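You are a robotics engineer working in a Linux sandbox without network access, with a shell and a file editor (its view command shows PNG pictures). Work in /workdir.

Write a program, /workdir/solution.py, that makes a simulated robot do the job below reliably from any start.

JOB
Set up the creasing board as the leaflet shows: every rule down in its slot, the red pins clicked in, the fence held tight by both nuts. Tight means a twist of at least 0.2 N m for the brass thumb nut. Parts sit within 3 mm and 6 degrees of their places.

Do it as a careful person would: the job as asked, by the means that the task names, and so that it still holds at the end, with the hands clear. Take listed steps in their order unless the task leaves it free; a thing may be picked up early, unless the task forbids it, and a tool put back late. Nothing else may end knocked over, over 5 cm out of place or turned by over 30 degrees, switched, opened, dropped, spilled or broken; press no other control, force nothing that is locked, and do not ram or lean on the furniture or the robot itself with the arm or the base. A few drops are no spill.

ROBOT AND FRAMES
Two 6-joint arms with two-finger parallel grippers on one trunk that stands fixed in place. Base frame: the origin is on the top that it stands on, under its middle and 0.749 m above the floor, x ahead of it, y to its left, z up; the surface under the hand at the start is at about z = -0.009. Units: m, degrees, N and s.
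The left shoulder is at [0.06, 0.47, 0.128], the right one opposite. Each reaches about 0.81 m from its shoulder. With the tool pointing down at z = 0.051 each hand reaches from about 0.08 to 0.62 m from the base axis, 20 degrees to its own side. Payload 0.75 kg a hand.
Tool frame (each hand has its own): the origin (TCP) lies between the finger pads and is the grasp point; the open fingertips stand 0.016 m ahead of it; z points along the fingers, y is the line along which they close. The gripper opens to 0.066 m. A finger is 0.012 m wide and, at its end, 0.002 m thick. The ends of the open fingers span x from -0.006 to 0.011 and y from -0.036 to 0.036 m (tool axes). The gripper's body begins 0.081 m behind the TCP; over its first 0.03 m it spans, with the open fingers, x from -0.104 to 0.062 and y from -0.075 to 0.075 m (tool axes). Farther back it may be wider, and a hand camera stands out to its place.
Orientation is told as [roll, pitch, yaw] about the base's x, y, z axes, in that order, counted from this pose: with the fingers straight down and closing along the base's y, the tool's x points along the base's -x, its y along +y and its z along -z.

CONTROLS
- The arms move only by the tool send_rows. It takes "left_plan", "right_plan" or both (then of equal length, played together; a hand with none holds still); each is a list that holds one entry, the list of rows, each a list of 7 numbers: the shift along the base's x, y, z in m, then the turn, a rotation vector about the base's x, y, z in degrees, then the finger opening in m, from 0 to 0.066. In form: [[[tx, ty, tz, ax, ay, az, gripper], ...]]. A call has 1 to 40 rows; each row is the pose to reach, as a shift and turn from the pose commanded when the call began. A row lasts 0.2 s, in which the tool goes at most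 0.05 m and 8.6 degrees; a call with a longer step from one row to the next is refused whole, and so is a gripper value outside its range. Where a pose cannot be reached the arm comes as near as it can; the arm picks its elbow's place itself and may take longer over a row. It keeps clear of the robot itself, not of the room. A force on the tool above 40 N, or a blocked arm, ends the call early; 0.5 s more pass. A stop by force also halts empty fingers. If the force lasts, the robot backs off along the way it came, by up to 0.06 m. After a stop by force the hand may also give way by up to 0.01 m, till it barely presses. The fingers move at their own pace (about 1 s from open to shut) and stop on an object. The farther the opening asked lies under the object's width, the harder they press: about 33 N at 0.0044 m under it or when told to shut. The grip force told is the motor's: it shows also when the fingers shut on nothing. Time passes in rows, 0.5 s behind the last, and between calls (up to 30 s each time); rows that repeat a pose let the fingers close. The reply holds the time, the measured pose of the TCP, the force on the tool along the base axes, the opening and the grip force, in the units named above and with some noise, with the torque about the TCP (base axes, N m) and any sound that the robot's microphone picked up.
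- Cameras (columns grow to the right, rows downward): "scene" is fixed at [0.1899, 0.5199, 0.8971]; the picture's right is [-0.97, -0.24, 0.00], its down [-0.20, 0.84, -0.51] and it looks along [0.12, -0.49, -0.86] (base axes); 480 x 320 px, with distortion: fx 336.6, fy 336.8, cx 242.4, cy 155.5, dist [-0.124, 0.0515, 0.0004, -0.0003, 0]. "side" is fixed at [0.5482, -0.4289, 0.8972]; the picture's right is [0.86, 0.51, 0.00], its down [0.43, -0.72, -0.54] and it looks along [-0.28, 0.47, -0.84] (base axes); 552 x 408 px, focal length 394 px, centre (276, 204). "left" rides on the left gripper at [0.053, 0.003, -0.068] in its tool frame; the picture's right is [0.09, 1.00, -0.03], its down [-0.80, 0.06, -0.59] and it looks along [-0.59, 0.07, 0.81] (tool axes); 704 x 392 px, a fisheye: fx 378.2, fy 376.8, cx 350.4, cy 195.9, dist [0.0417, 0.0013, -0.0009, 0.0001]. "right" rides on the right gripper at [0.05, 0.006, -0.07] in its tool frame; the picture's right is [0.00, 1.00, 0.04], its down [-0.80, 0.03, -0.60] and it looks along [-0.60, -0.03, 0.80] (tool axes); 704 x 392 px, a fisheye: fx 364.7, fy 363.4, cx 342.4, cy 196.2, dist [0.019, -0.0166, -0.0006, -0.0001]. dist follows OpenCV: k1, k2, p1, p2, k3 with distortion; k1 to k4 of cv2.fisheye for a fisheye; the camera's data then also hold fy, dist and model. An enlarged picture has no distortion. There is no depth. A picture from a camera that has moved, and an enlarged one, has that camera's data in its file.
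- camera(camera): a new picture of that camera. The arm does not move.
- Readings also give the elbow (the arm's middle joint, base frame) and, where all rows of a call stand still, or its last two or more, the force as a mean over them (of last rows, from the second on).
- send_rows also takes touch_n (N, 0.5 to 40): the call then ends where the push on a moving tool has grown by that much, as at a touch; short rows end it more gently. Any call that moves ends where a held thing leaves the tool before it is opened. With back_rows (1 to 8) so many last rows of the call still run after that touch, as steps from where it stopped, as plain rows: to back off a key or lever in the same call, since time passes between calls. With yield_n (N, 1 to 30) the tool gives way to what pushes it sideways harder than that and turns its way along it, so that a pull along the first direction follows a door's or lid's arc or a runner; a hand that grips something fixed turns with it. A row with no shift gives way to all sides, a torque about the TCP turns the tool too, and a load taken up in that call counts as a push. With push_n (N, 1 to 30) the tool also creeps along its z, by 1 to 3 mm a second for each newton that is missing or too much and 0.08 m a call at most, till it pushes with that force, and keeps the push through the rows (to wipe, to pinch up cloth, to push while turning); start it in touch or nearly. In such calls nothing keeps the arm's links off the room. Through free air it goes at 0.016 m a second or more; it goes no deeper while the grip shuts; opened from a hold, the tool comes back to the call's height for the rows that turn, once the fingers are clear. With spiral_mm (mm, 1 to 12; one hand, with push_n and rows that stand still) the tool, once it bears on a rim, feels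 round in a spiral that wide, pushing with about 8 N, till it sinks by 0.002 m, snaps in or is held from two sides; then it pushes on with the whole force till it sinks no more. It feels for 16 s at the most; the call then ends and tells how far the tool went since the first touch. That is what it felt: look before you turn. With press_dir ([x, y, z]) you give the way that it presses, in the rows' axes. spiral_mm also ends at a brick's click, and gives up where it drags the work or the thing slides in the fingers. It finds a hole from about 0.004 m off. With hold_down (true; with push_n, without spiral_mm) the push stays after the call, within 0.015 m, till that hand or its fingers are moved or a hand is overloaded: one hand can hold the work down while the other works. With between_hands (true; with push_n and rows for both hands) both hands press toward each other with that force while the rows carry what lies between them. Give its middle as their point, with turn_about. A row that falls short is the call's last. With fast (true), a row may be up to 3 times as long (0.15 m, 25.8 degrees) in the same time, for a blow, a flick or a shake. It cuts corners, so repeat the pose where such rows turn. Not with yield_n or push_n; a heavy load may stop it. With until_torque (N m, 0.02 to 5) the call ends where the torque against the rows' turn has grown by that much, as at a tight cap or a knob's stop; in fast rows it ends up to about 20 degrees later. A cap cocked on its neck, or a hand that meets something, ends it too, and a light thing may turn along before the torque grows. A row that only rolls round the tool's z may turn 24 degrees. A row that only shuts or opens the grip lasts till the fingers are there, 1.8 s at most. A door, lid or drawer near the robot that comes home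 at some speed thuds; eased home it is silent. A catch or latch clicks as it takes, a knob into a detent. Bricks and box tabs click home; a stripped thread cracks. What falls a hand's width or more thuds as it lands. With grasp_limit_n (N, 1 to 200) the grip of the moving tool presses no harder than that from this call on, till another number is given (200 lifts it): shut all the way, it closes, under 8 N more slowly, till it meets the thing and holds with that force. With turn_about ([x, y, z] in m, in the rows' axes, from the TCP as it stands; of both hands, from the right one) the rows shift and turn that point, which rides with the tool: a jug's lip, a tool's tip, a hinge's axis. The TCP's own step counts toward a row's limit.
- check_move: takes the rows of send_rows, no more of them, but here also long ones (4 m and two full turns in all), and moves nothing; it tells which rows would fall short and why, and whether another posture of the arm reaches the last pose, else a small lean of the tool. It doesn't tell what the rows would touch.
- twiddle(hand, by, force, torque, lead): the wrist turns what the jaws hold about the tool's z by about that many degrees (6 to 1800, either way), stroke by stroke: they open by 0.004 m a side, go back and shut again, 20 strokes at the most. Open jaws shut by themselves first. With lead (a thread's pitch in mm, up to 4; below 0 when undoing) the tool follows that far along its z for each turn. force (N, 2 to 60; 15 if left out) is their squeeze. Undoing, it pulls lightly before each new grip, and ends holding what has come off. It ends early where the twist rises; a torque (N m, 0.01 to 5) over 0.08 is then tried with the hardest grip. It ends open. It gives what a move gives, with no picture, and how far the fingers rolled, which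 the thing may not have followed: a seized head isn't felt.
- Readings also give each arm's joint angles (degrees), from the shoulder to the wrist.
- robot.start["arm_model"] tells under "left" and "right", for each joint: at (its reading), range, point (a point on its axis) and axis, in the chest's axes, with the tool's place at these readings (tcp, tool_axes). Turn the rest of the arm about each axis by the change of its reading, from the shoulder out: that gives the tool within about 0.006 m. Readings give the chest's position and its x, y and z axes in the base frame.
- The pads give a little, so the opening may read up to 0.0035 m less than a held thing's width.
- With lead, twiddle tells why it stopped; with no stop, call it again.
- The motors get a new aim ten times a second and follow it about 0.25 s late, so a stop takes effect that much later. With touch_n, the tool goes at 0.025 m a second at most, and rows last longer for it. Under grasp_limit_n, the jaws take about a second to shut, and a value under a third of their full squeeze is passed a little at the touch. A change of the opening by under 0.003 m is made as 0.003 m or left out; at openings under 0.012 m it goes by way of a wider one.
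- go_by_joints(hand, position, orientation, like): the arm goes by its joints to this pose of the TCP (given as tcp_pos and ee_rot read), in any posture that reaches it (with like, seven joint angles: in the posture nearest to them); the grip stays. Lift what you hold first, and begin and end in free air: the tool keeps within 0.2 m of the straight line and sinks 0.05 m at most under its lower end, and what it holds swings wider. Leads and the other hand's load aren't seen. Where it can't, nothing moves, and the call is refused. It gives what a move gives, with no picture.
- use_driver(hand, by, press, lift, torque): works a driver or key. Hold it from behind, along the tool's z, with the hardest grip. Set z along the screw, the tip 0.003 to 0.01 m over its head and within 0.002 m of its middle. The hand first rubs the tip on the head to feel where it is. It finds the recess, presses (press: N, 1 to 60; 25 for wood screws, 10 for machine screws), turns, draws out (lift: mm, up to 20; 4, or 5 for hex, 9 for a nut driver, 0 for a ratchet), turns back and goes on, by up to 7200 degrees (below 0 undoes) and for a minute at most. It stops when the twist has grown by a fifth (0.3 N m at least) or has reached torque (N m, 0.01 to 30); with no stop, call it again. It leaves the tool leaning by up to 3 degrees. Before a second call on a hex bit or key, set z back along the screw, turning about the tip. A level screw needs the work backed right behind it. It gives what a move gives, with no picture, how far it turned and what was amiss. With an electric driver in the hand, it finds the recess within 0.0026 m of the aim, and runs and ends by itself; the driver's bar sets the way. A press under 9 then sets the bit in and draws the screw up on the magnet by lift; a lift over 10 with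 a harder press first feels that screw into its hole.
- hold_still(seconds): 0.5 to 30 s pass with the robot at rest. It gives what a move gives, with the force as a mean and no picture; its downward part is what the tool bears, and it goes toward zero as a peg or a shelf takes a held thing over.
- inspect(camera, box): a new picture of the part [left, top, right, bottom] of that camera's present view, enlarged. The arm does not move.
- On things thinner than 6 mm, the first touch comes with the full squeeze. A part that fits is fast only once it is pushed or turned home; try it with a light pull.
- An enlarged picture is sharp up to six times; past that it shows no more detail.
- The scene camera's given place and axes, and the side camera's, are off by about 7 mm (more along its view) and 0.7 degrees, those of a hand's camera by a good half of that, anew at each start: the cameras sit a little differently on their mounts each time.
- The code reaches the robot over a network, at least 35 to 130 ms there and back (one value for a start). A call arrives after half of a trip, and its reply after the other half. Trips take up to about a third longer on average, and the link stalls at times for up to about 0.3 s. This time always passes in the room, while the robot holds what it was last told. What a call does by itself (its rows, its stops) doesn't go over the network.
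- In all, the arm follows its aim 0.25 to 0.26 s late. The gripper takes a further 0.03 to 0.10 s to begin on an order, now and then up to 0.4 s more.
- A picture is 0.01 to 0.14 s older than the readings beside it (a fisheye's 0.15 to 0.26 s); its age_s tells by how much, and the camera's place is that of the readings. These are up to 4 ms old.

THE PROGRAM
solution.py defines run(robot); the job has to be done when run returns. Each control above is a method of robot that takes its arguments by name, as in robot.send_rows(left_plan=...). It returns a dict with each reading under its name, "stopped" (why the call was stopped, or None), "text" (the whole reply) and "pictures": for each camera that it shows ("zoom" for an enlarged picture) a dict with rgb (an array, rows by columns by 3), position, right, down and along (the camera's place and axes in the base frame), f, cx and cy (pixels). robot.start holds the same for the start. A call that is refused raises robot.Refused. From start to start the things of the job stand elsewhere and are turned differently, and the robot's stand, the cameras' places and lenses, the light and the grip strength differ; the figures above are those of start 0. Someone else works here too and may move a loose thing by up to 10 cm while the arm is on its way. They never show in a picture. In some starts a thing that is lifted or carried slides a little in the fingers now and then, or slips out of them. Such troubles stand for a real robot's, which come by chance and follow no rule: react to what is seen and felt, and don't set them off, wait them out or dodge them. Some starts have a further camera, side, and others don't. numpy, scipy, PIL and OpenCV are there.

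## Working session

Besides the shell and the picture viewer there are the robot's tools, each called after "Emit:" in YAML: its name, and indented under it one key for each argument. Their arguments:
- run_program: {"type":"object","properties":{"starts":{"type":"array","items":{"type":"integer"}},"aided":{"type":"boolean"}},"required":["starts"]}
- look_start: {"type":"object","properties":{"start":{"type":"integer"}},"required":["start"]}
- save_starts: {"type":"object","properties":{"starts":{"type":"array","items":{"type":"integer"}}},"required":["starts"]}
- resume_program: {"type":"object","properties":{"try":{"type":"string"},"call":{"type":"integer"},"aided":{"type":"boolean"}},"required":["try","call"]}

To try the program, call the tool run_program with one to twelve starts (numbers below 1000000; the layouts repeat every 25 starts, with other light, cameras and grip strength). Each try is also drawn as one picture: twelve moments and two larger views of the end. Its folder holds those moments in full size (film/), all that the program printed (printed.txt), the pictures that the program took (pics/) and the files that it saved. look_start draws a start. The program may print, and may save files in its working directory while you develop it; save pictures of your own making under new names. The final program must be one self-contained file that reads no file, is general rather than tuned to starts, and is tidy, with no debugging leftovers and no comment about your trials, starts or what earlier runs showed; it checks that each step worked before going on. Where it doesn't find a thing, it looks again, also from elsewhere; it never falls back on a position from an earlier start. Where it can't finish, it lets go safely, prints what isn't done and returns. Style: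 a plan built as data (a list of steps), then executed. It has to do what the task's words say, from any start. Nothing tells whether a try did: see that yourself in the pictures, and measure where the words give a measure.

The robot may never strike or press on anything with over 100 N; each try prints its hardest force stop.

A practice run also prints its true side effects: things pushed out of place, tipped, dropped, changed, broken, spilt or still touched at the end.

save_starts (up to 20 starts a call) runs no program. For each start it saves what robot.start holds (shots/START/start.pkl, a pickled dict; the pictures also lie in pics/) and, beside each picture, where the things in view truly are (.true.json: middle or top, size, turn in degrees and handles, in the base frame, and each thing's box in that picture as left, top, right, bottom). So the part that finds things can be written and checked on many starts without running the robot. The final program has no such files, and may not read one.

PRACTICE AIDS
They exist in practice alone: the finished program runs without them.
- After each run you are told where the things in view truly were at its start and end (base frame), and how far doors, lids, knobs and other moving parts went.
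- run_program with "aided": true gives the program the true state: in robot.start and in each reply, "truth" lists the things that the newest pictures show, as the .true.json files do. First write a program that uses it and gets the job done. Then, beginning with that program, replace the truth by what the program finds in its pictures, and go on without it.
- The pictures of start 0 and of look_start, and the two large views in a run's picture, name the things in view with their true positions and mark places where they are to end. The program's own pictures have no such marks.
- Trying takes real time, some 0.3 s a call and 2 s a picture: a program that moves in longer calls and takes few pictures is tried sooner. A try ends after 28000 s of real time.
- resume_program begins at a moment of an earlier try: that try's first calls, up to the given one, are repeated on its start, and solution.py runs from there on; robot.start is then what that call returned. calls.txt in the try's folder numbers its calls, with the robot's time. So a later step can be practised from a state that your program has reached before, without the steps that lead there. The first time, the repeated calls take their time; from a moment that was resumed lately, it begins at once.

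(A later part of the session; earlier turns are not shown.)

View /workdir/v/a.png

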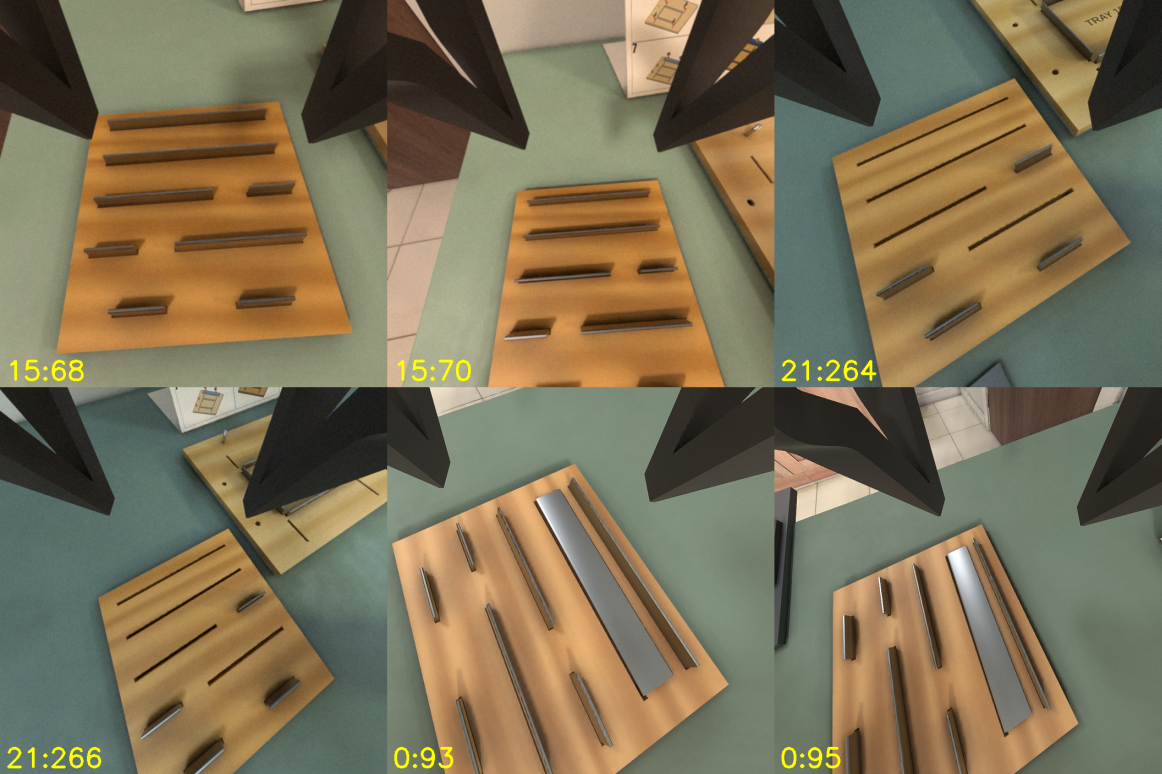

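```bash
cd /workdir && wc -l src/*.py && cat src/00* src/10_geometry.py src/20_pictures.py 2>/dev/null
```

```text
  144 src/10_geometry.py
  213 src/20_pictures.py
  214 src/30_arm.py
  106 src/40_board.py
  228 src/45_parts.py
  114 src/50_calibration.py
  331 src/60_bench.py
  406 src/70_handling.py
   88 src/90_plan.py
 1844 total
"""Sets up the creasing board in the leaflet's order: rules, red pins, fence, thumb nuts.

Each arm is first calibrated from pictures of the board and of its own fingers. The plan, a list of
steps, is then carried out: every part is found, taken, set in its place and checked by camera.
Lengths are in metres and angles in degrees; a pose is a 4 x 4 matrix in the base frame.
"""
import copy
import itertools
import time
from dataclasses import dataclass
from functools import cache

import cv2
import numpy as np
from numpy.linalg import inv, norm
from scipy import ndimage

MM = 0.001
X, Y, Z = np.eye(3)


class Trouble(Exception):
    """Something did not work; the step that raised it may be tried again."""


# ---------------------------------------------------------------------------------------- geometry

def mm(*values):
    return np.array(values, float) * MM


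def first(option):
    return option[0]


def unit(vector):
    return vector / (norm(vector, axis=-1, keepdims=True) + 1e-12)


def wrap(angle, period=360.0):
    return (angle + period / 2) % period - period / 2


def shift(vector):
    pose = np.eye(4)
    pose[:3, 3] = vector
    return pose


def twist(motion):
    """The pose for a shift and a rotation vector."""
    pose = shift(motion[:3])
    pose[:3, :3] = cv2.Rodrigues(np.radians(motion[3:]))[0]
    return pose


def untwist(pose):
    return np.r_[pose[:3, 3], np.degrees(cv2.Rodrigues(pose[:3, :3])[0][:, 0])]


def turn(axis, angle):
    pose = np.eye(4)
    pose[:3, :3] = cv2.Rodrigues(np.radians(angle) * axis)[0]
    return pose


def flat(origin, yaw):
    """An upright pose."""
    return shift(origin) @ turn(Z, yaw)


def lifted(pose, height):
    return shift(height * Z) @ pose


def heading(vector):
    return np.degrees(np.arctan2(vector[1], vector[0]))


def tilt(pose):
    return np.degrees(np.arccos(np.clip(pose[2, 2], -1, 1)))


def apply(pose, points):
    return np.asarray(points, float) @ pose[:3, :3].T + pose[:3, 3]


def difference(goal, pose):
    """The shift and the rotation vector, both in base axes, that take a pose to the goal."""
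    return np.r_[goal[:3, 3] - pose[:3, 3], untwist(goal @ inv(pose))[3:]]


def corners(low, high):
    return np.array(list(itertools.product(*zip(low, high))), float)


# -------------------------------------------------------------------------------------- kinematics

DOWN = turn(Y, 180)
UPPER_ARM = np.array([0.06, 0.0, 0.3])
FOREARM = 0.3
HAND = 0.2
JOINT_LOW = np.array([-170, -60, 29, -120, 8, -170])
JOINT_HIGH = np.array([170, 68, 172, 120, 123, 170])


class Chain:
    """The nominal links of one arm."""

    def __init__(self, shoulder):
        self.shoulder = np.array(shoulder, float)

    def frames(self, joints):
        waist = flat(self.shoulder, joints[0])
        upper = waist @ turn(Y, joints[1])
        elbow = upper @ shift(UPPER_ARM) @ turn(Y, joints[2] - 90)
        roll = elbow @ shift(FOREARM * X) @ turn(X, joints[3])
        wrist = roll @ turn(Y, joints[4])
        tool = wrist @ shift(HAND * X) @ turn(X, joints[5]) @ turn(Y, 90)
        return waist, upper, elbow, roll, wrist, tool

    def forward(self, joints):
        return self.frames(joints)[-1]

    def jacobian(self, joints):
        frames = self.frames(joints)
        axes = np.array([pose[:3, index] for pose, index in zip(frames, (2, 1, 1, 0, 1, 2))])
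        levers = np.array([frames[-1][:3, 3] - pose[:3, 3] for pose in frames])
        return np.hstack([np.radians(np.cross(axes, levers)), axes]).T

    def inverse(self, pose):
        """Joint angles with the elbow up; a pose that is too far gives a straight elbow."""
        wrist = pose[:3, 3] - HAND * pose[:3, 2] - self.shoulder
        upper, crank = norm(UPPER_ARM), heading(UPPER_ARM[[2, 0]])
        cosine = (wrist @ wrist - upper ** 2 - FOREARM ** 2) / (2 * upper * FOREARM)
        bend = np.arccos(np.clip(cosine, -1, 1))
        rise = heading([norm(wrist[:2]), wrist[2]])
        rise += heading([upper + FOREARM * np.cos(bend), FOREARM * np.sin(bend)])
        bend = np.degrees(bend)
        rest = turn(Y, rise - bend) @ turn(Z, -heading(wrist)) @ pose @ turn(Y, -90)
        return np.array([heading(wrist), 90 - crank - rise, bend + crank,
                         heading([-rest[2, 0], rest[1, 0]]),
                         np.degrees(np.arccos(np.clip(rest[0, 0], -1, 1))),
                         heading([rest[0, 2], rest[0, 1]])])
# ---------------------------------------------------------------------------------------- pictures

EDGE_NOISE = 0.5


def woodiness(red, green, blue):
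    return red - 0.8 * blue


def brightness(red, green, blue):
    return (red + green + blue) / 3


def excess(more, less):
    """How much one colour outweighs another, in percent, whatever the light."""
    return 100 * (more - less) / (more + less + 12)


def redness(red, green, blue):
    return excess(red, np.maximum(blue, 1.6 * green - 0.6 * blue))


def brassiness(red, green, blue):
    return excess(np.min([green, 2 * red - green, 3 * green - 1.2 * red], 0).clip(0), blue)


def blueness(red, green, blue):
    return excess(blue, np.maximum(red, (red + 3 * green) / 4))


def steeliness(red, green, blue):
    return -excess(red, blue)


def any_colour(red, green, blue):
    return 16 * np.sqrt(np.dstack([red, green, blue]) + 8)


def chroma(red, green, blue):
    return np.dstack([excess(green, red), excess(red, blue)])


def camera_pose(data):
    pose = shift(data["position"])
    left, _, right = np.linalg.svd(np.column_stack([data["right"], data["down"], data["along"]]))
    pose[:3, :3] = left @ right
    return pose


class Picture:
    """An enlarged (pinhole) picture, its true pose and the pixels that are not to be trusted."""

    def __init__(self, data, pose, joints):
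        self.rgb = data["rgb"].astype(np.float32)
        self.focal = data["f"]
        self.centre = np.array([data["cx"] - 0.5, data["cy"] - 0.15])
        self.pose = pose
        self.joints = joints
        self.hidden = np.zeros(self.rgb.shape[:2], np.uint8)

    @property
    def eye(self):
        return self.pose[:3, 3]

    def project(self, points):
        local = apply(inv(self.pose), points)
        return local[..., :2] / np.maximum(local[..., 2:], MM) * self.focal + self.centre

    def ray(self, pixel):
        return unit(self.pose[:3, :3] @ np.r_[(pixel - self.centre) / self.focal, 1])

    def silhouette(self, points, margin=0):
        mask = np.zeros_like(self.hidden)
        hull = cv2.convexHull(np.clip(self.project(points), -3e4, 3e4).round().astype(np.int32))
        cv2.fillConvexPoly(mask, hull, 1)
        if margin:
            cv2.polylines(mask, [hull], True, 1, 2 * margin)
        return mask

    def without(self, solids, margin=3):
        """The same picture with these convex solids hidden as well."""
        picture = copy.copy(self)
        picture.hidden = np.max([self.hidden] + [self.silhouette(solid, margin) for solid in solids], 0)
        return picture

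    def channel(self, shade):
        return shade(*cv2.split(cv2.GaussianBlur(self.rgb, (0, 0), 0.7)))

    def read(self, image, pixels):
        """An image's values at a grid of pixels, and which of the pixels are in view."""
        pixels = np.clip(pixels, -9, 9e3).astype(np.float32)
        values = cv2.remap(image, pixels, None, cv2.INTER_LINEAR, borderMode=cv2.BORDER_REPLICATE)
        return values, cv2.remap(self.hidden, pixels, None, cv2.INTER_NEAREST, borderValue=1) == 0

    def sample(self, points):
        return self.read(self.rgb, self.project(points))


def grid(low, high, cell):
    """Points of a level plane; the first index runs along x."""
    x, y = np.meshgrid(np.arange(low[0], high[0], cell), np.arange(low[1], high[1], cell), indexing="ij")
    return np.stack([x, y, 0 * x], -1)


def segment(start, end, bright_side, count):
    """Edge samples; each row holds a point, the edge's direction and the way to its brighter side."""
    points = start + (end - start) * (np.arange(count)[:, None] + 0.5) / count
    return np.hstack([points, np.tile(np.r_[unit(end - start), bright_side], (count, 1))])


def ring(centre, radius, outward, count):
    angles = np.arange(count) * 2 * np.pi / count
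    spokes = np.c_[np.cos(angles), np.sin(angles), 0 * angles]
    return np.hstack([centre + radius * spokes, np.cross(Z, spokes), outward * spokes])


def trace(picture, image, pose, edges, reach):
    """Looks for the edges within reach (pixels) of where the pose puts them.

    Gives, for each sample in view, its offset (NaN if there is no edge) and how the sample's pixel
    moves across the edge as the pose is twisted.
    """
    points, tangents, sides = edges[:, :3], edges[:, 3:6], edges[:, 6:]

    def drift(directions):
        return (picture.project(apply(pose, points + 1e-5 * directions)) - pixels) / 1e-5

    pixels = picture.project(apply(pose, points))
    along = unit(drift(tangents))
    across = along[:, ::-1] * [-1, 1]
    across *= np.sign((drift(sides) * across).sum(1, keepdims=True))
    steps = np.arange(-reach - 1, reach + 1.01, 0.5)
    probes = (pixels[:, None, None] + steps[:, None, None] * across[:, None, None]
              + np.array([[-1.0], [0.0], [1.0]]) * along[:, None, None])
    values, seen = picture.read(image, probes.reshape(len(edges), -1, 2))
    in_view = seen.all(1)
    profiles = values.reshape(*probes.shape[:3], -1).mean(2)
    rises = profiles[:, 2:] - profiles[:, :-2]
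    rises = rises[..., 0] if image.ndim == 2 else norm(rises, axis=2)
    peak = 1 + rises[:, 1:-1].argmax(1)
    before, top, after = (rises[np.arange(len(peak)), peak + k] for k in (-1, 0, 1))
    offsets = steps[1 + peak] + 0.25 * (before - after) / np.minimum(before - 2 * top + after, -1e-6)
    offsets[(top < 2.0) | (top < before) | (top < after)] = np.nan
    slopes = np.stack([(drift(axis) * across).sum(1) for axis in (X, Y, Z)], 1)
    return offsets[in_view], np.hstack([slopes, np.radians(np.cross(points, slopes))])[in_view]


@dataclass
class Fit:
    pose: np.ndarray
    information: np.ndarray
    matched: int
    support: float


def fit_edges(pictures, shade, model, guess, leeway, reaches, start=None):
    """The pose, within about the leeway of the guess, at which a model's edges meet the pictures' edges.

    model(eye) gives the edges that are seen from that point of the model's own frame.
    """
    images = [picture.channel(shade) for picture in pictures]
    prior = np.diag(leeway ** -2)
    pose = guess if start is None else start
    for reach in reaches:
        traces = [trace(picture, image, pose, model(apply(inv(pose), picture.eye)), reach)
                  for picture, image in zip(pictures, images)]
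        offsets, slopes = (np.concatenate(part) for part in zip(*traces))
        in_view, found = len(offsets), np.isfinite(offsets)
        offsets, slopes = offsets[found], slopes[found]
        pull = prior @ untwist(inv(guess) @ pose)
        step = np.zeros(6)
        for scale in reach / np.array([2, 3, 4, 6, 6, 6]):
            misses = offsets - slopes @ step
            weighted = slopes.T / (1 + (misses / scale) ** 2) ** 2 / max(EDGE_NOISE, scale) ** 2
            information = weighted @ slopes
            step = np.linalg.solve(information + prior, weighted @ offsets - pull)
        pose = pose @ twist(step)
    matched = int((abs(misses) < 1.0).sum())
    return Fit(pose, information, matched, matched / max(in_view, 1))


def edge_map(picture):
    """For each pixel, the doubled direction of the edge there, of length 1 if the edge is distinct."""
    image = picture.channel(any_colour)
    dx, dy = (cv2.Sobel(image, cv2.CV_32F, *order) for order in ((1, 0), (0, 1)))
    strength = (dx * dx + dy * dy).sum(2)
    doubled = np.dstack([(dx * dx - dy * dy).sum(2), 2 * (dx * dy).sum(2)])
    return doubled / (cv2.dilate(strength, np.ones((5, 5))) + 6 * np.median(strength))[..., None]


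def likeliest(pictures, model, guess, leeway):
    """Samples poses round the guess, ever more narrowly, for the one whose edges the pictures show best."""
    random = np.random.default_rng(0)
    maps = [edge_map(picture) for picture in pictures]
    best = np.zeros((1, 6))
    for narrowing, blur in ((1.3, 4.0), (0.4, 2.5), (0.15, 1.5), (0.06, 1.0)):
        motions = best[random.integers(len(best), size=1200)] + narrowing * leeway * random.normal(size=(1200, 6))
        poses = guess @ np.array([twist(motion) for motion in motions])
        scores = 0
        for picture, directions in zip(pictures, maps):
            edges = model(apply(inv(guess @ twist(best[0])), picture.eye))
            pixels, ahead = (picture.project(points @ poses[:, :3, :3].transpose(0, 2, 1) + poses[:, None, :3, 3])
                             for points in (edges[:, :3], edges[:, :3] + 1e-4 * edges[:, 3:6]))
            u, v = np.moveaxis(unit(ahead - pixels), -1, 0)
            found, seen = picture.read(cv2.GaussianBlur(directions, (0, 0), blur), pixels)
            scores += blur * ((found[..., 0] * (v * v - u * u) - 2 * found[..., 1] * u * v) * seen).mean(1)
        best = motions[np.argsort(0.004 * ((motions / leeway) ** 2).sum(1) - scores)[:25]]
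    return guess @ twist(best[0])


def spread(level, height, tip, yaw):
    """How far a pose may be off: in millimetres level and in height, in degrees of tip and of yaw."""
    return np.r_[mm(level, level, height), tip, tip, yaw]
```

```bash
cd /workdir && cat src/30_arm.py
```

```text
# -------------------------------------------------------------------------------------------- arms

OPEN = 0.066
PAD = mm(3, 0, 10.5)
SAG = np.array([0.0, -1.1, -0.45, 0.0, 0.0, 0.0])
STICTION = np.array([0.09, 0.56, 0.17, 0.06, 0.12, 0.12])
PARKING = np.array([0.27, 0.40, 0.28])
STEERING = 0.5
TOUCH = 7.0
ROW_SHIFT = 0.034
ROW_TURN = 6.5


class Stopped(Trouble):
    """The robot ended a move early."""


def hand(position, yaw, lean=0.0, roll=0.0):
    """A tool pose with the fingers down and the camera looking towards yaw; lean tips its view down."""
    return flat(position, yaw) @ turn(Y, lean) @ turn(X, roll) @ DOWN


def finger_solids(opening):
    blade = np.vstack([corners(mm(-1.6, -0.1, 15.6), mm(8.3, 1.9, 15.6)), corners(mm(-25.4, 6.6, -50), mm(21.5, 30.6, -50))])
    carriage = corners(mm(-25, 8, -62), mm(19, 48, -40))
    return [(solid + opening / 2 * Y) * [1, side, 1] for solid in (blade, carriage) for side in (-1, 1)]


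def finger_edges(opening):
    edges = np.vstack([segment(mm(-0.5, -0.1, 15.48), mm(7.2, -0.05, 15.58), Z, 8),
                       segment(mm(-2.03, 0.02, 14.24), mm(-12.68, 3.02, -15), -Y, 20),
                       segment(mm(8.55, 2.46, 14.12), mm(14.43, 15.23, -15), Y, 20)])
    edges[:, 1] += opening / 2
    return np.vstack([edges, edges * np.tile([1, -1, 1], 3)])


class Arm:
    """One arm. All poses are true ones: the calibrated errors lie between them and the readings."""

    def __init__(self, robot, side):
        start = robot.start
        self.robot, self.side = robot, side
        self.chain = Chain(np.add(start["chest position"], start["arm_model"][side]["point"][1]))
        self.mirror = np.sign(self.chain.shoulder[1])
        self.lens = start["pictures"][side]
        self.errors = np.zeros(18)
        self.finger_margin = 35
        self.opening = OPEN
        self.sag, self.stiction = SAG, STICTION
        self.load = None
        self.parked = False
        self.sounds = ""
        self.read(start)
        self.aim = self.joints + self.sag
        self.mount = inv(self.chain.forward(self.joints)) @ camera_pose(self.lens)

    def read(self, reply):
        roll, pitch, yaw = reply[f"{self.side}_ee_rot"]
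        self.joints = self.chain.inverse(hand(reply[f"{self.side}_tcp_pos"], yaw, pitch, roll))
        self.width = reply[f"{self.side}_grip_width"]
        self.force = np.array(reply[f"{self.side}_ft_force"])
        self.torque = np.array(reply[f"{self.side}_ft_torque"])
        self.sounds += reply.get("heard") or ""

    def stand(self, errors):
        return shift(self.chain.shoulder) @ twist(errors[:6]) @ shift(-self.chain.shoulder)

    def tool_at(self, joints, errors=None):
        errors = self.errors if errors is None else errors
        return self.stand(errors) @ self.chain.forward(joints + errors[6:12])

    def bracket(self, errors=None):
        """The camera's pose in the tool frame."""
        return self.mount @ twist((self.errors if errors is None else errors)[12:])

    @property
    def pose(self):
        return self.tool_at(self.joints)

    def joints_for(self, pose):
        return self.chain.inverse(inv(self.stand(self.errors)) @ pose) - self.errors[6:12]

    def margin(self, pose):
        """How near, in degrees, a joint comes to its limit at this pose."""
        joints = self.joints_for(pose)
        return min(*(joints - JOINT_LOW), *(JOINT_HIGH - joints))

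    def reaches(self, pose, margin=0.0):
        return self.margin(pose) > margin

    def jump(self, position, yaw, lean):
        """Goes by the joints to a pose as it is read, after which the commanded pose is known exactly."""
        aim = self.chain.inverse(hand(position, yaw, lean))
        like = np.insert(aim * [-self.mirror, 1, 1, -self.mirror, 1, -self.mirror], 2, 0.0)
        self.read(self.robot.go_by_joints(hand=self.side, position=[float(v) for v in position],
                                          orientation=[0.0, float(lean), float(yaw)], like=like.tolist()))
        self.aim, self.sag = aim, SAG

    def send(self, aims, **options):
        """Commands a row for each set of joint angles."""
        self.parked = False
        poses = [self.chain.forward(self.aim)]
        for before, aim in zip([self.aim] + aims, aims):
            step = difference(self.chain.forward(aim), poses[-1])
            count = int(max(norm(step[:3]) / 0.045, norm(step[3:]) / 8.2)) + 1
            poses += [self.chain.forward(before + (aim - before) * (n + 1) / count) for n in range(count)]
        for begin in range(0, len(poses) - 1, 40):
            rows = [[*difference(pose, poses[begin]).tolist(), float(self.opening)] for pose in poses[begin + 1:begin + 41]]
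            reply = self.robot.send_rows(**{f"{self.side}_plan": [rows]}, **options)
            self.read(reply)
            if reply["stopped"] or "out of reach" in reply["text"]:
                self.aim = self.joints
                raise Stopped(f"the {self.side} arm: {reply['stopped'] or 'out of reach'}")
        self.aim = aims[-1]

    def line(self, start, goal, pace):
        """Joint angles along a straight way of the TCP; the wrist unwinds as the joints' ranges ask."""
        end = self.joints_for(goal)
        origin = self.tool_at(start)[:3, 3]
        turns = [self.tool_at(start + (end - start) * share) for share in np.linspace(0, 1, 5)]
        swing = 4 * max(norm(difference(b, a)[3:]) for a, b in zip(turns, turns[1:]))
        count = int(max(norm(goal[:3, 3] - origin) / pace, swing / ROW_TURN)) + 1
        way = []
        for share in np.arange(1, count + 1) / count:
            pose = self.tool_at(start + (end - start) * share)
            pose[:3, 3] = origin + (goal[:3, 3] - origin) * share
            way.append(self.joints_for(pose) if self.reaches(pose, -3) else start + (end - start) * share)
        return way

    def move(self, *goals, pace=ROW_SHIFT, free=True, **options):
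        """Goes straight from pose to pose, aiming each joint ahead by its sag and its stiction."""
        if not all(self.reaches(goal, -5) for goal in goals):
            raise Trouble(f"a pose is out of the {self.side} arm's reach")
        way = [self.joints]
        for goal in goals:
            way += self.line(way[-1], goal, pace)
        band = self.stiction
        lead, aims = np.clip(self.aim - self.joints - self.sag, -band, band), []
        for before, joints in zip(way, way[1:]):
            lead = np.clip(lead + 8 * band * (joints - before), -band, band)
            aims.append(joints + self.sag + lead)
        self.send(aims + aims[-1:], **options)
        if free:
            lag = self.aim - self.joints
            self.sag = np.where(abs(lead) >= band, lag - lead, np.clip(self.sag, lag - band, lag + band))

    def measure_stiction(self):
        """Swings all joints to and fro, and sees by how much they trail their aims."""
        middle, lags = self.aim, []
        for sign in (1, -1, 1, -1):
            self.send([middle + sign * swing for swing in (0.0, 1.0, 2.0, 2.5)])
            lags.append(sign * (self.aim - self.joints))
        self.stiction = np.clip(np.mean(lags, 0), STICTION / 2, 3 * STICTION)
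        dbg('stiction', self.side, np.mean(lags, 0))

    def creep(self, goal, way=-Z, push=TOUCH, stride=0.003):
        """Goes on along the way to the goal in short steps, each of which steers back onto the line.

        It ends early where the tool is held up and pushes that hard, and tells how far is left.
        """
        owed = 0.0
        trail = []  #dev
        for _ in range(60):
            miss = difference(goal, self.pose)
            left = miss[:3] @ way
            trail.append(np.r_[six(miss), self.force, owed * 1000])  #dev
            if left < 0.0007 or (owed > 0.0015 and -self.force @ way > push):
                break
            step = min(stride, left)
            motion = STEERING * miss + np.r_[(step - STEERING * left) * way, 0, 0, 0]
            self.send([self.aim + np.linalg.solve(self.chain.jacobian(self.joints), motion)])
            owed = max(0.0, 0.6 * owed + step - left + difference(goal, self.pose)[:3] @ way)
        note(trail=np.array(trail), goal=goal, side=self.side)
        dbg('   creep', len(trail), six(miss), 'owed', owed * 1000, self.force)
        return left

    def lower(self, goal, clear):
        """Creeps down to the goal, briskly while it is clear above it by so much, and tells how far is left."""
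        left = self.creep(lifted(goal, clear), push=15, stride=0.006)
        return clear + left if left > 0.003 else self.creep(goal)

    def relax(self):
        self.move(self.pose, free=False)

    def grip(self, opening):
        self.opening = opening
        self.send([self.aim] * 2)

    def look(self, target=None, size=None):
        """A picture of the wide view beside the fingers, or of so many metres round a target."""
        middle, half = np.array([0.0, -0.35]), 0.95
        if target is not None:
            local = apply(inv(self.pose @ self.bracket()), target)
            depth = max(local[2], 0.02)
            middle = np.clip(local[:2] / depth, -0.5, 0.5)
            half = min(size / depth + abs(local[:2] / depth - middle).max(), 1.1)
            middle[0] = np.clip(middle[0], half - 1.1, 1.1 - half)
        (left, row), (right, other_row) = (self.fisheye(middle + [side * half, 0]) for side in (-1, 1))
        row = (row + other_row) / 2
        time.sleep(0.3)
        reply = self.robot.inspect(camera=self.side, box=[float(v) for v in (left, row - 8, right, row + 8)])
        data = reply["pictures"]["zoom"]
        joints = self.chain.inverse(camera_pose(data) @ inv(self.mount))
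        picture = Picture(data, self.tool_at(joints) @ self.bracket(), joints)
        return picture.without([apply(self.tool_at(joints), solid) for solid in finger_solids(self.width)], self.finger_margin)

    def fisheye(self, slope):
        lens, angle = self.lens, np.arctan(norm(slope))
        radius = angle * (1 + sum(k * angle ** (2 * n + 2) for n, k in enumerate(lens["dist"])))
        return radius * unit(slope) * [lens["f"], lens["fy"]] + [lens["cx"], lens["cy"]]

    def park(self):
        self.jump(PARKING * [1, self.mirror, 1], -20 * self.mirror, 5)
        self.parked = True
```

```bash
cd /workdir && cat src/40_board.py
```

```text
# ------------------------------------------------------------------- the board and the rule holder

BOARD_HALF = mm(135, 125, 0)
BOARD_HEIGHT = 0.018
CHAMFER = 0.00115
PIN_HOLES = [mm(-115, 20, 0), mm(-115, -60, 0)]
STUDS = [mm(-60, 102, 0), mm(60, 102, 0)]
STUD_HEIGHT = 0.027
LONG, MEDIUM, SHORT = 0.144, 0.090, 0.034
SLOTS = ([(LONG, flat(mm(0, y, 0), 0)) for y in (30, -70)]
         + [(MEDIUM, flat(mm(x, -20, 0), 90)) for x in (-75, 75)]
         + [(SHORT, flat(mm(x, y, 0), 90)) for x in (-75, 75) for y in (54, -94)])
HOLDER_HALF = mm(90, 85, 0)
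HOLDER_HEIGHT = 0.016
HOLDER_SLOTS = [(length, flat(mm(x, y, 0), 0)) for length, x, y in (
    (LONG, 0, 68), (LONG, 0, 34), (MEDIUM, -30, 0), (MEDIUM, 30, -34),
    (SHORT, 60, 0), (SHORT, -60, -34), (SHORT, -40, -68), (SHORT, 40, -68))]
WORK_AREA = (-0.12, -0.62), (0.80, 0.66)


def block_edges(eye, half, step, height=None):
    """The outline of a block whose top is centred on the origin; given its height, with the near foot."""
    edges = [np.zeros((0, 9))]
    for normal in (X, Y, -X, -Y):
        middle, span = normal * half, 0.94 * np.cross(Z, normal) * half
        if eye @ normal > norm(middle):
            if height is None:
                continue
            middle = middle - height * Z
        edges.append(segment(middle - span, middle + span, -normal, max(int(2 * norm(span) / step), 6)))
    return np.vstack(edges)


def board_edges(eye):
    edges = [ring(hole - CHAMFER * Z, 0.0031, 1, 12) for hole in PIN_HOLES]
    for length, slot in SLOTS:
        along, across, _, middle = slot[:3].T
        middle = middle - CHAMFER * Z
        for side in (-1, 1):
            wall, span = middle + side * 0.0012 * across, (length / 2 - 0.0016) * along
            end = middle + side * (length / 2 + 0.0004) * along
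            edges += [segment(wall - span, wall + span, side * across, int(length / 0.007) + 3),
                      segment(end - MM * across, end + MM * across, side * along, 1)]
    edges = np.vstack(edges)
    sight = eye - edges[:, :3]
    edges = edges[(sight * edges[:, 6:]).sum(1) < 0.75 * sight[:, 2]]
    return np.vstack([edges, block_edges(eye, BOARD_HALF, 0.009)])


def holder_edges(eye):
    return block_edges(eye, HOLDER_HALF, 0.006, HOLDER_HEIGHT)


def is_wood(colours):
    red, green, blue = np.moveaxis(colours + 5, -1, 0)
    return (red > 1.25 * blue) & (red > green) & (green > 1.03 * blue) & (green > 0.45 * red)


def match_wooden(picture, height, half, lines, area=WORK_AREA):
    """The likeliest pose of a wooden block with dark lines, (length, pose) each, on its top."""
    cell = 0.003
    points = grid(*area, cell / 2) + height * Z
    colours, seen = picture.sample(points)
    wood = cv2.morphologyEx((is_wood(colours) & seen).astype(np.uint8), cv2.MORPH_CLOSE, np.ones((11, 11)))
    ground = cv2.morphologyEx(colours[..., 0], cv2.MORPH_CLOSE, np.ones((11, 11)))
    dark = np.clip(3 * (ground - colours[..., 0]) / (ground + 20) - 0.3, 0, 1) * wood
    cues = np.dstack([(2.0 * wood - 1) * seen, cv2.GaussianBlur(dark, (0, 0), 2.5)]).astype(np.float32)[::2, ::2]
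    size = int(norm(half) / cell) + 5
    around = grid([-size] * 2, [size + 1] * 2, 1) * cell
    beyond = (abs(around) - half)[..., :2].max(-1)
    marks = sum((abs(apply(inv(pose), around)) <= [length / 2, cell, 1]).all(-1) for length, pose in lines)
    template = np.dstack([0.2 * (beyond < 0) - np.sign(beyond) * (abs(beyond) < 0.012), 10.0 * marks])
    best = (-np.inf, None)
    for yaw in range(0, 360, 4):
        turned = cv2.warpAffine(template.astype(np.float32), cv2.getRotationMatrix2D((size, size), yaw, 1), None)
        _, score, _, (column, row) = cv2.minMaxLoc(cv2.matchTemplate(cues, turned, cv2.TM_CCORR))
        if score > best[0]:
            best = score, flat(points[2 * (row + size), 2 * (column + size)], yaw)
    return best[1]


def find_board(picture, height, leeway):
    """The board's fit in a picture that may show it anywhere, or None."""
    guess = match_wooden(picture, height, BOARD_HALF, SLOTS)
    fits = [fit_edges([picture], woodiness, board_edges, guess @ flip, leeway, (18, 12, 8, 5, 3, 2.5))
            for flip in (np.eye(4), flat(mm(0, -40, 0), 180))]
    best = max(fits, key=lambda fit: fit.matched)
    dbg('find_board', [(f.matched, round(f.support, 2)) for f in fits], best.pose[:3, 3] * 1000, heading(best.pose[:3, 0]), tilt(best.pose))
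    return best if best.matched > 130 and best.support > 0.85 else None


@dataclass(eq=False)
class Block:
    """A slotted wooden block. Its frame lies in the middle of its top."""
    name: str
    half: np.ndarray
    slots: list
    edges: object
    pose: np.ndarray = None

    def distance(self, points):
        """About how far the nearest of the points lies outside the block's outline."""
        return (abs(apply(inv(self.pose), points)) - self.half)[:, :2].max(1).min()

    def top(self):
        return apply(self.pose, corners(-self.half, self.half))
```

```bash
cd /workdir && cat src/45_parts.py src/50_calibration.py
```

```text
# --------------------------------------------------------------------------------- the loose parts

UPRIGHT, ON_SIDE, ON_HEAD = np.eye(4), turn(X, 90), turn(X, 180)
SURFACES = mm(0, 18, 36)


def polygon(radius, z, sides=20, x=0):
    """The corners of a level, regular polygon with a side towards y; measures in millimetres."""
    angles = (np.arange(sides) + 0.5) * 2 * np.pi / sides
    return MM * np.c_[x + radius * np.sin(angles), radius * np.cos(angles), np.full(sides, z)]


def rectangle(half_x, half_y, z):
    return np.array([mm(x * half_x, y * half_y, z) for x, y in ((1, 1), (-1, 1), (-1, -1), (1, -1))])


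def loop_edges(loop):
    return np.vstack([segment(start, end, unit(loop.mean(0) - (start + end) / 2), int(np.sqrt(norm(end - start) / 0.0007)))
                      for start, end in zip(loop, np.roll(loop, -1, 0))])


@dataclass(eq=False)
class Hold:
    """A way to hold a part: the tool's pose in the part's frame, and how awkward that is.

    Only a hold from above can set a part upright. Any other lists its takes: the holds by which
    the other hand can take the part over.
    """
    tool: np.ndarray
    width: float
    cost: float
    takes: tuple


def holds(pads, width, leans, cost=0.0, takes=()):
    """The holds that have the middle of the finger pads at this pose and lean about the closing line."""
    return [Hold(pads @ turn(Y, lean) @ shift(-PAD), width * MM, cost, takes) for lean in leans]


@dataclass(eq=False)
class Kind:
    """A kind of part. Its frame stands upright in the middle of its bulk, as the part is to end."""
    name: str
    solids: list
    rims: list
    shade: object
    least_shade: float
    period: int
    flips: list
    rests: list
    holds: list

    def __post_init__(self):
        self.radius = norm(np.vstack(self.solids), axis=1).max()
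        self.half = np.vstack(self.solids).max(0)
        self.symmetries = [turn(Z, yaw) @ flip for flip in self.flips for yaw in range(0, 360, self.period)]

    def at(self, pose):
        return [apply(pose, solid) for solid in self.solids]

    def gap_below(self, pose, table):
        """How far the part's foot is over the nearest of the heights at which things rest."""
        return min(apply(pose, np.vstack(self.rims))[:, 2].min() - table - SURFACES, key=abs)

    def edges(self, eye):
        """The silhouette, and the rims of the end face that is turned to the eye."""
        ahead = unit(-eye)
        axes = np.linalg.svd(ahead[None])[2][1:]

        def flatten(points):
            return np.float32(1000 * (points - eye) @ axes.T / ((points - eye) @ ahead)[:, None])

        loops = [solid[cv2.convexHull(flatten(solid), returnPoints=False)[:, 0]] for solid in self.solids]
        edges = np.vstack([loop_edges(loop) for loop in loops])
        inside = [[cv2.pointPolygonTest(hull, point, True) for point in flatten(edges[:, :3])] for hull in map(flatten, loops)]
        rims = [loop_edges(rim) for rim in self.rims if (eye[2] - rim[0, 2]) * np.sign(rim[0, 2]) > 0.2 * norm(eye)]
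        return np.vstack([edges[np.max(inside, 0) < 0.1]] + rims)

    def mask(self, picture, pose):
        return np.any([picture.silhouette(solid) for solid in self.at(pose)], 0) & (picture.hidden == 0)


LEANS = (0, -8, 8, -15, 15, -22, 22, -30, 30)
SLIGHT_LEANS = (0, -10, 10)


def bar_holds(width, height, top_grip, side_grip, offsets):
    """The holds of a bar that stands or lies on its side; the grips are the pads' heights over its middle."""
    takes = [take for yaw in (0, 180) for take in holds(hand(mm(10, 0, top_grip), yaw), width, LEANS)]
    ways = [way for x in offsets for way in holds(hand(mm(x, 0, top_grip), 0), width, LEANS, abs(x))]
    for yaw in (0, 180):
        ways += holds(ON_SIDE @ hand(mm(-10, 0, side_grip), yaw), height, [0], takes=takes)
    return ways


def knob_holds(width, top_grip, side_grip, bottom_grip):
    """The holds of a round part that stands, lies or is upside down; the grips are places along its axis."""
    def from_above(yaw):
        return holds(turn(Z, yaw) @ hand(top_grip, 0), width, LEANS)

    def from_side(yaw):
        pads, takes = flat(side_grip, yaw) @ turn(Y, 90), from_above(yaw - 90) + from_above(yaw + 90)
        return [way for roll in (0, 180) for way in holds(pads @ hand(0 * X, roll), width, SLIGHT_LEANS, takes=takes)]

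    from_below = holds(shift(bottom_grip), width, SLIGHT_LEANS, takes=from_side(-90) + from_side(90))
    return from_above(0) + from_side(0) + from_below


def rule_kind(name, length):
    rims = [rectangle(length / 2 / MM, 1, z) for z in (12, -12)]
    ways = bar_holds(2, 24, 6.5, 4.5, [0])
    return Kind(name, [np.vstack(rims)], rims, steeliness, 0, 180, [UPRIGHT, ON_HEAD], [ON_SIDE], ways)


def pin_kind():
    rims = [polygon(6.9, 9.3), polygon(7, -10)]
    head = np.vstack(rims + [polygon(6.2, 10)])
    shank = np.vstack([polygon(3, -10, 12), polygon(3, -17.5, 12), polygon(1.8, -20, 12)])
    ways = knob_holds(14, mm(0, 0, 3.5), mm(0, 0, -5), mm(0, 0, -6))
    return Kind("red pin", [head, shank], rims, redness, 20, 15, [UPRIGHT], [UPRIGHT, ON_SIDE], ways)


def nut_kind():
    disc, boss = [polygon(13.5, z, 12) for z in (7, -3)], [polygon(6.5, z) for z in (-3, -7)]
    rims = disc + boss[1:] + [polygon(3.35, z, 12) for z in (7, -7)]
    ways = knob_holds(26, mm(-3, 0, 1.5), mm(0, 0, 1), mm(0, 0, 1.5))
    return Kind("thumb nut", [np.vstack(disc), np.vstack(boss)], rims, brassiness, 30, 30, [UPRIGHT], [UPRIGHT, ON_HEAD, ON_SIDE], ways)


def fence_kind():
    rims = [rectangle(100, 12, z) for z in (9, -9)] + [polygon(4.4, z, 12, x) for x in (-60, 60) for z in (9, -9)]
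    ways = bar_holds(24, 18, 1, 3, (0, -20, 20, -40, 40))
    return Kind("fence", [np.vstack(rims[:2])], rims, blueness, 17, 180, [UPRIGHT, ON_HEAD], [UPRIGHT, ON_SIDE], ways)


RULES = {LONG: rule_kind("long rule", LONG), MEDIUM: rule_kind("medium rule", MEDIUM), SHORT: rule_kind("short rule", SHORT)}
PIN, NUT, FENCE = pin_kind(), nut_kind(), fence_kind()


def fit_part(pictures, model, guess, leeway):
    """Fits a part near a guess and, if that fits poorly, also farther from it."""
    def attempt(leeway):
        return fit_edges(pictures, any_colour, model, guess, leeway, (5, 4, 4), likeliest(pictures, model, guess, leeway))

    near = attempt(leeway)
    far = attempt(3.5 * leeway) if near.support < 0.7 else near
    return far if far.support > near.support + 0.1 else near


def blob_at(picture, kind, point):
    """The mask of the patch of the part's colour that lies nearest to a point, or None."""
    shade = picture.channel(kind.shade) * (picture.hidden == 0)
    scale = picture.focal / norm(point - picture.eye)
    shade = cv2.GaussianBlur(shade, (0, 0), 0.0003 * scale)
    near = picture.silhouette(point + polygon(kind.radius / MM + 8, 0)) > 0
    if near.sum() < 50:
        return None
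    low, high = np.percentile(shade[near], [25, 96])
    count, labels = cv2.connectedComponents(np.uint8(shade > max((max(low, 0) + high) / 2, 0.8 * kind.least_shade)))
    share = np.bincount(labels[near], minlength=count)[1:]
    return labels == 1 + share.argmax() if share.size and share.max() > (0.007 * scale) ** 2 else None


def middle_of(pictures, masks):
    """The point at which the lines of sight through the masks' middles come nearest."""
    rays = [picture.ray(np.argwhere(mask).mean(0)[::-1]) for picture, mask in zip(pictures, masks)]
    across = [np.eye(3) - np.outer(ray, ray) for ray in rays]
    return np.linalg.solve(sum(across), sum(plane @ picture.eye for plane, picture in zip(across, pictures)))


def pose_from_stereo(pictures, kind, point, table):
    """The pose of the coloured part that two pictures show near a point, or None."""
    blobs = [blob_at(picture, kind, point) for picture in pictures]
    if any(blob is None for blob in blobs):
        return None

    def overlap(pose):
        masks = [kind.mask(picture, pose) for picture in pictures]
        return np.mean([np.count_nonzero(mask & blob) / np.count_nonzero(mask | blob) for mask, blob in zip(masks, blobs)])

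    def score(fit):
        return overlap(fit.pose) + fit.support - 0.2 * (-0.007 < kind.gap_below(fit.pose, table) < -0.0022)

    middle, fits = middle_of(pictures, blobs), []
    for rest in kind.rests:
        period = 360 // len(kind.flips) if rest is ON_SIDE else kind.period
        guess = max((flat(middle, yaw) @ rest for yaw in range(0, period, 6)), key=overlap)
        for _ in range(4):
            masks = [kind.mask(picture, guess) for picture in pictures]
            if all(mask.any() for mask in masks):
                guess = shift(middle - middle_of(pictures, masks)) @ guess
        swing = np.degrees(0.003 / kind.radius)
        leeway = np.r_[MM + 0.04 * kind.half, np.minimum(swing, [3, 3, 9])]
        fits.append(fit_part(pictures, kind.edges, guess, leeway))
    scores = [score(fit) - 0.05 * rank for rank, fit in enumerate(fits)]
    best = fits[np.argmax(scores)]
    dbg('stereo', kind.name, np.array(scores), best.support, best.pose[:3, 3] * 1000, 'tilt', tilt(best.pose))
    return best.pose if overlap(best.pose) > 0.68 and max(scores) > 1.15 else None


def fit_crest(pictures, kind, pose):
    """The pose of the rule that stands, perhaps askew, in a slot, or None. Its top edge shows grey on the wood."""
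    half, _, top = kind.half
    images = [cv2.GaussianBlur(picture.channel(steeliness), (0, 0), 1.2) for picture in pictures]

    def greyness(x, y, low_end, high_end):
        z = top + (low_end + high_end + (high_end - low_end) * x / half) / 2
        lines = np.stack(np.broadcast_arrays(x, y, z), -1).reshape(-1, len(x), 3)
        ridges = []
        for picture, image in zip(pictures, images):
            values, seen = zip(*(picture.read(image, picture.project(apply(pose, lines + mm(0, side, 0)))) for side in (0, -4, 4)))
            ridges.append((values[0] - np.maximum(values[1], values[2])) * np.all(seen, 0))
        return (np.min(ridges, 0) + 0.2 * np.mean(ridges, 0)).clip(0)

    heights = np.arange(-3, 15, 0.75) * MM
    lines = np.array(list(itertools.product(np.arange(-3, 3.1, 0.4) * MM, heights, heights)))
    line = lines[greyness(np.linspace(-0.85, 0.85, 24) * half, *lines.T[..., None]).mean(1).argmax()]
    x = np.arange(-half - 0.005, half + 0.005, 0.0002)
    profile = greyness(x, *line)[0]
    level = np.percentile(profile[abs(x) < half], 35)
    slides = np.arange(-4, 4.01, 0.1) * MM
    covered = np.clip((half - abs(x - slides[:, None])) / 0.0015, -1, 1)
    slide = slides[(covered @ (profile.clip(0, level) - level / 2)).argmax()]
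    ends = np.where(line[1:] > 0.004, line[1:] + MM, 0)
    dbg('crest', kind.name, level, slide * 1000, line * 1000) if level > 3 else 0  #dev
    if level < 8:
        return None
    return pose @ shift([slide, 0, top + ends.mean()]) @ turn(Y, heading([2 * half, ends[0] - ends[1]])) @ shift(-top * Z)
# ------------------------------------------------------------------------------------- calibration

ERROR_SPREAD = np.r_[mm(5, 5, 5), 0.3, 0.3, 0.3, 0.7, 0.5, 0.5, 3, 3, 3, mm(3, 3, 7), 0.5, 0.5, 0.5]
ERROR_PROBE = 0.01
# Hand poses counted along the way from the shoulder to the board: back, aside, height, yaw, lean, roll.
CALIBRATION_VIEWS = [(0.26, 0.10, 0.13, -20, -28, 0), (0.20, -0.08, 0.24, 20, -15, 0),
                     (0.08, 0.00, 0.24, 60, 15, 20), (0.04, 0.00, 0.14, 150, 0, 0),
                     (0.00, -0.04, 0.11, 80, 0, 0), (0.03, 0.00, 0.11, 0, 0, 0),
                     (0.08, 0.00, 0.24, -60, 15, -20), (0.04, 0.00, 0.14, -150, 0, 0),
                     (0.00, 0.04, 0.11, -80, 0, 0)]


class Calibration:
    """Least squares for the errors of the arms (stand, joint zeros, camera bracket) and the board's pose."""

    def __init__(self, arms, board):
        self.arms = arms
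        self.prior = np.r_[np.zeros(18 * len(arms)), board[:3, 3], heading(board[:3, 0])]
        self.scale = np.r_[np.tile(ERROR_SPREAD, len(arms)), 0.1, 0.1, 0.05, 20]
        self.state = self.prior.copy()
        self.sightings = []

    def board(self, state=None):
        state = self.state if state is None else state
        return flat(state[-4:-1], state[-1])

    def add(self, arm, picture, fit, fingers=False):
        floor = spread(0.1, 0.1, 0.15, 0.15) if fingers else spread(0.15, 0.15, 0.05, 0.05)
        covariance = inv(fit.information + np.diag(spread(50, 50, 20, 20) ** -2)) + np.diag(floor ** 2)
        root, seen = inv(np.linalg.cholesky(covariance)), inv(fit.pose) @ picture.pose
        own, joints = 18 * self.arms.index(arm) + np.arange(18), picture.joints

        def residual(state):
            tool = np.eye(4) if fingers else inv(arm.tool_at(joints, state[own])) @ self.board(state)
            return root @ untwist(seen @ inv(arm.bracket(state[own])) @ tool)

        self.sightings.append((residual, np.r_[own, -4:0]))
        return self.solve()

    def solve(self):
        """Updates the arms and tells how badly the worst sighting fits, in standard deviations."""
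        probes = np.diag(self.scale * ERROR_PROBE)
        for _ in range(3):
            normal, gradient, worst = np.eye(len(self.state)), (self.state - self.prior) / self.scale, 0.0
            for residual, columns in self.sightings:
                value = residual(self.state)
                slopes = np.zeros((6, len(self.state)))
                for column in columns:
                    slopes[:, column] = (residual(self.state + probes[column])
                                         - residual(self.state - probes[column])) / (2 * ERROR_PROBE)
                normal += slopes.T @ slopes
                gradient += slopes.T @ value
                worst = max(worst, norm(value))
            self.state = self.state - self.scale * np.linalg.solve(normal, gradient)
        for arm, errors in zip(self.arms, self.state[:-4].reshape(-1, 18)):
            arm.errors = errors
        return worst


def first_sight_of_board(arm):
    for x, y, yaw in ((0.30, 0.12, 0), (0.26, 0.04, -60), (0.34, 0.10, -150), (0.30, 0.28, 0)):
        arm.move(hand([x, y * arm.mirror, 0.28], yaw * arm.mirror))
        picture = arm.look()
        fit = find_board(picture, BOARD_HEIGHT, spread(30, 30, 6, 6))
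        if fit:
            return picture, fit
    raise Trouble(f"the {arm.side} camera does not find the board")


def calibration_poses(arm, board):
    bearing = board[:3, 3] - arm.chain.shoulder
    over = flat(arm.chain.shoulder * [1, 1, 0], heading(bearing)) @ shift(min(norm(bearing[:2]) - 0.03, 0.52) * X)
    side = arm.mirror
    for back, aside, height, yaw, lean, roll in CALIBRATION_VIEWS:
        position = apply(over, [-back, aside * side, board[2, 3] + height])
        position[0] = np.clip(position[0], 0.21, 0.36)
        pose = hand(position, heading(bearing) + yaw * side, lean, roll * side)
        if arm.reaches(pose):
            yield pose


def calibrate(arms):
    """Calibrates both arms and gives the board's pose."""
    calibration = None
    for arm in arms:
        picture, fit = first_sight_of_board(arm)
        arm.measure_stiction()
        calibration = calibration or Calibration(arms, fit.pose)
        calibration.add(arm, picture, fit)
        for pose in calibration_poses(arm, calibration.board()):
            arm.move(pose)
            picture = arm.look(calibration.board()[:3, 3], 0.19)
            fit = fit_edges([picture], woodiness, board_edges, calibration.board(), spread(15, 15, 3, 3), (16, 10, 5, 3, 2.5))
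            dbg('view', arm.side, fit.matched, fit.support, six(untwist(inv(calibration.board()) @ fit.pose)))
            if fit.support < 0.85 or fit.matched < 50:
                fit = find_board(picture, calibration.board()[2, 3], spread(30, 30, 6, 6))
            if fit and calibration.add(arm, picture, fit) > 9:
                raise Trouble("the board moved while the arms were being calibrated")
        for opening in (0.03, OPEN):
            arm.grip(opening)
            picture = arm.look(arm.pose[:3, 3], 0.06)
            picture.hidden[:] = 0
            fit = fit_edges([picture], brightness, lambda eye: finger_edges(arm.width), picture.pose @ inv(arm.bracket()),
                            spread(2, 2, 1, 1), (12, 8, 4, 2.5))
            dbg('fingers', arm.side, fit.matched, fit.support, six(untwist(arm.bracket() @ inv(picture.pose) @ fit.pose)))
            if fit.support > 0.6:
                w = calibration.add(arm, picture, fit, fingers=True)
                dbg('worst', w)
        dbg('errors', six(arm.errors[:6]), arm.errors[6:12], six(arm.errors[12:]), calibration.state[-4:] * [1000, 1000, 1000, 1])
        arm.finger_margin = 3
        arm.move(shift(0.08 * Z) @ arm.pose)
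        arm.park()
    note(errors=[a.errors for a in arms], board=calibration.board(), mounts=[a.mount for a in arms])
    return calibration.board()
```

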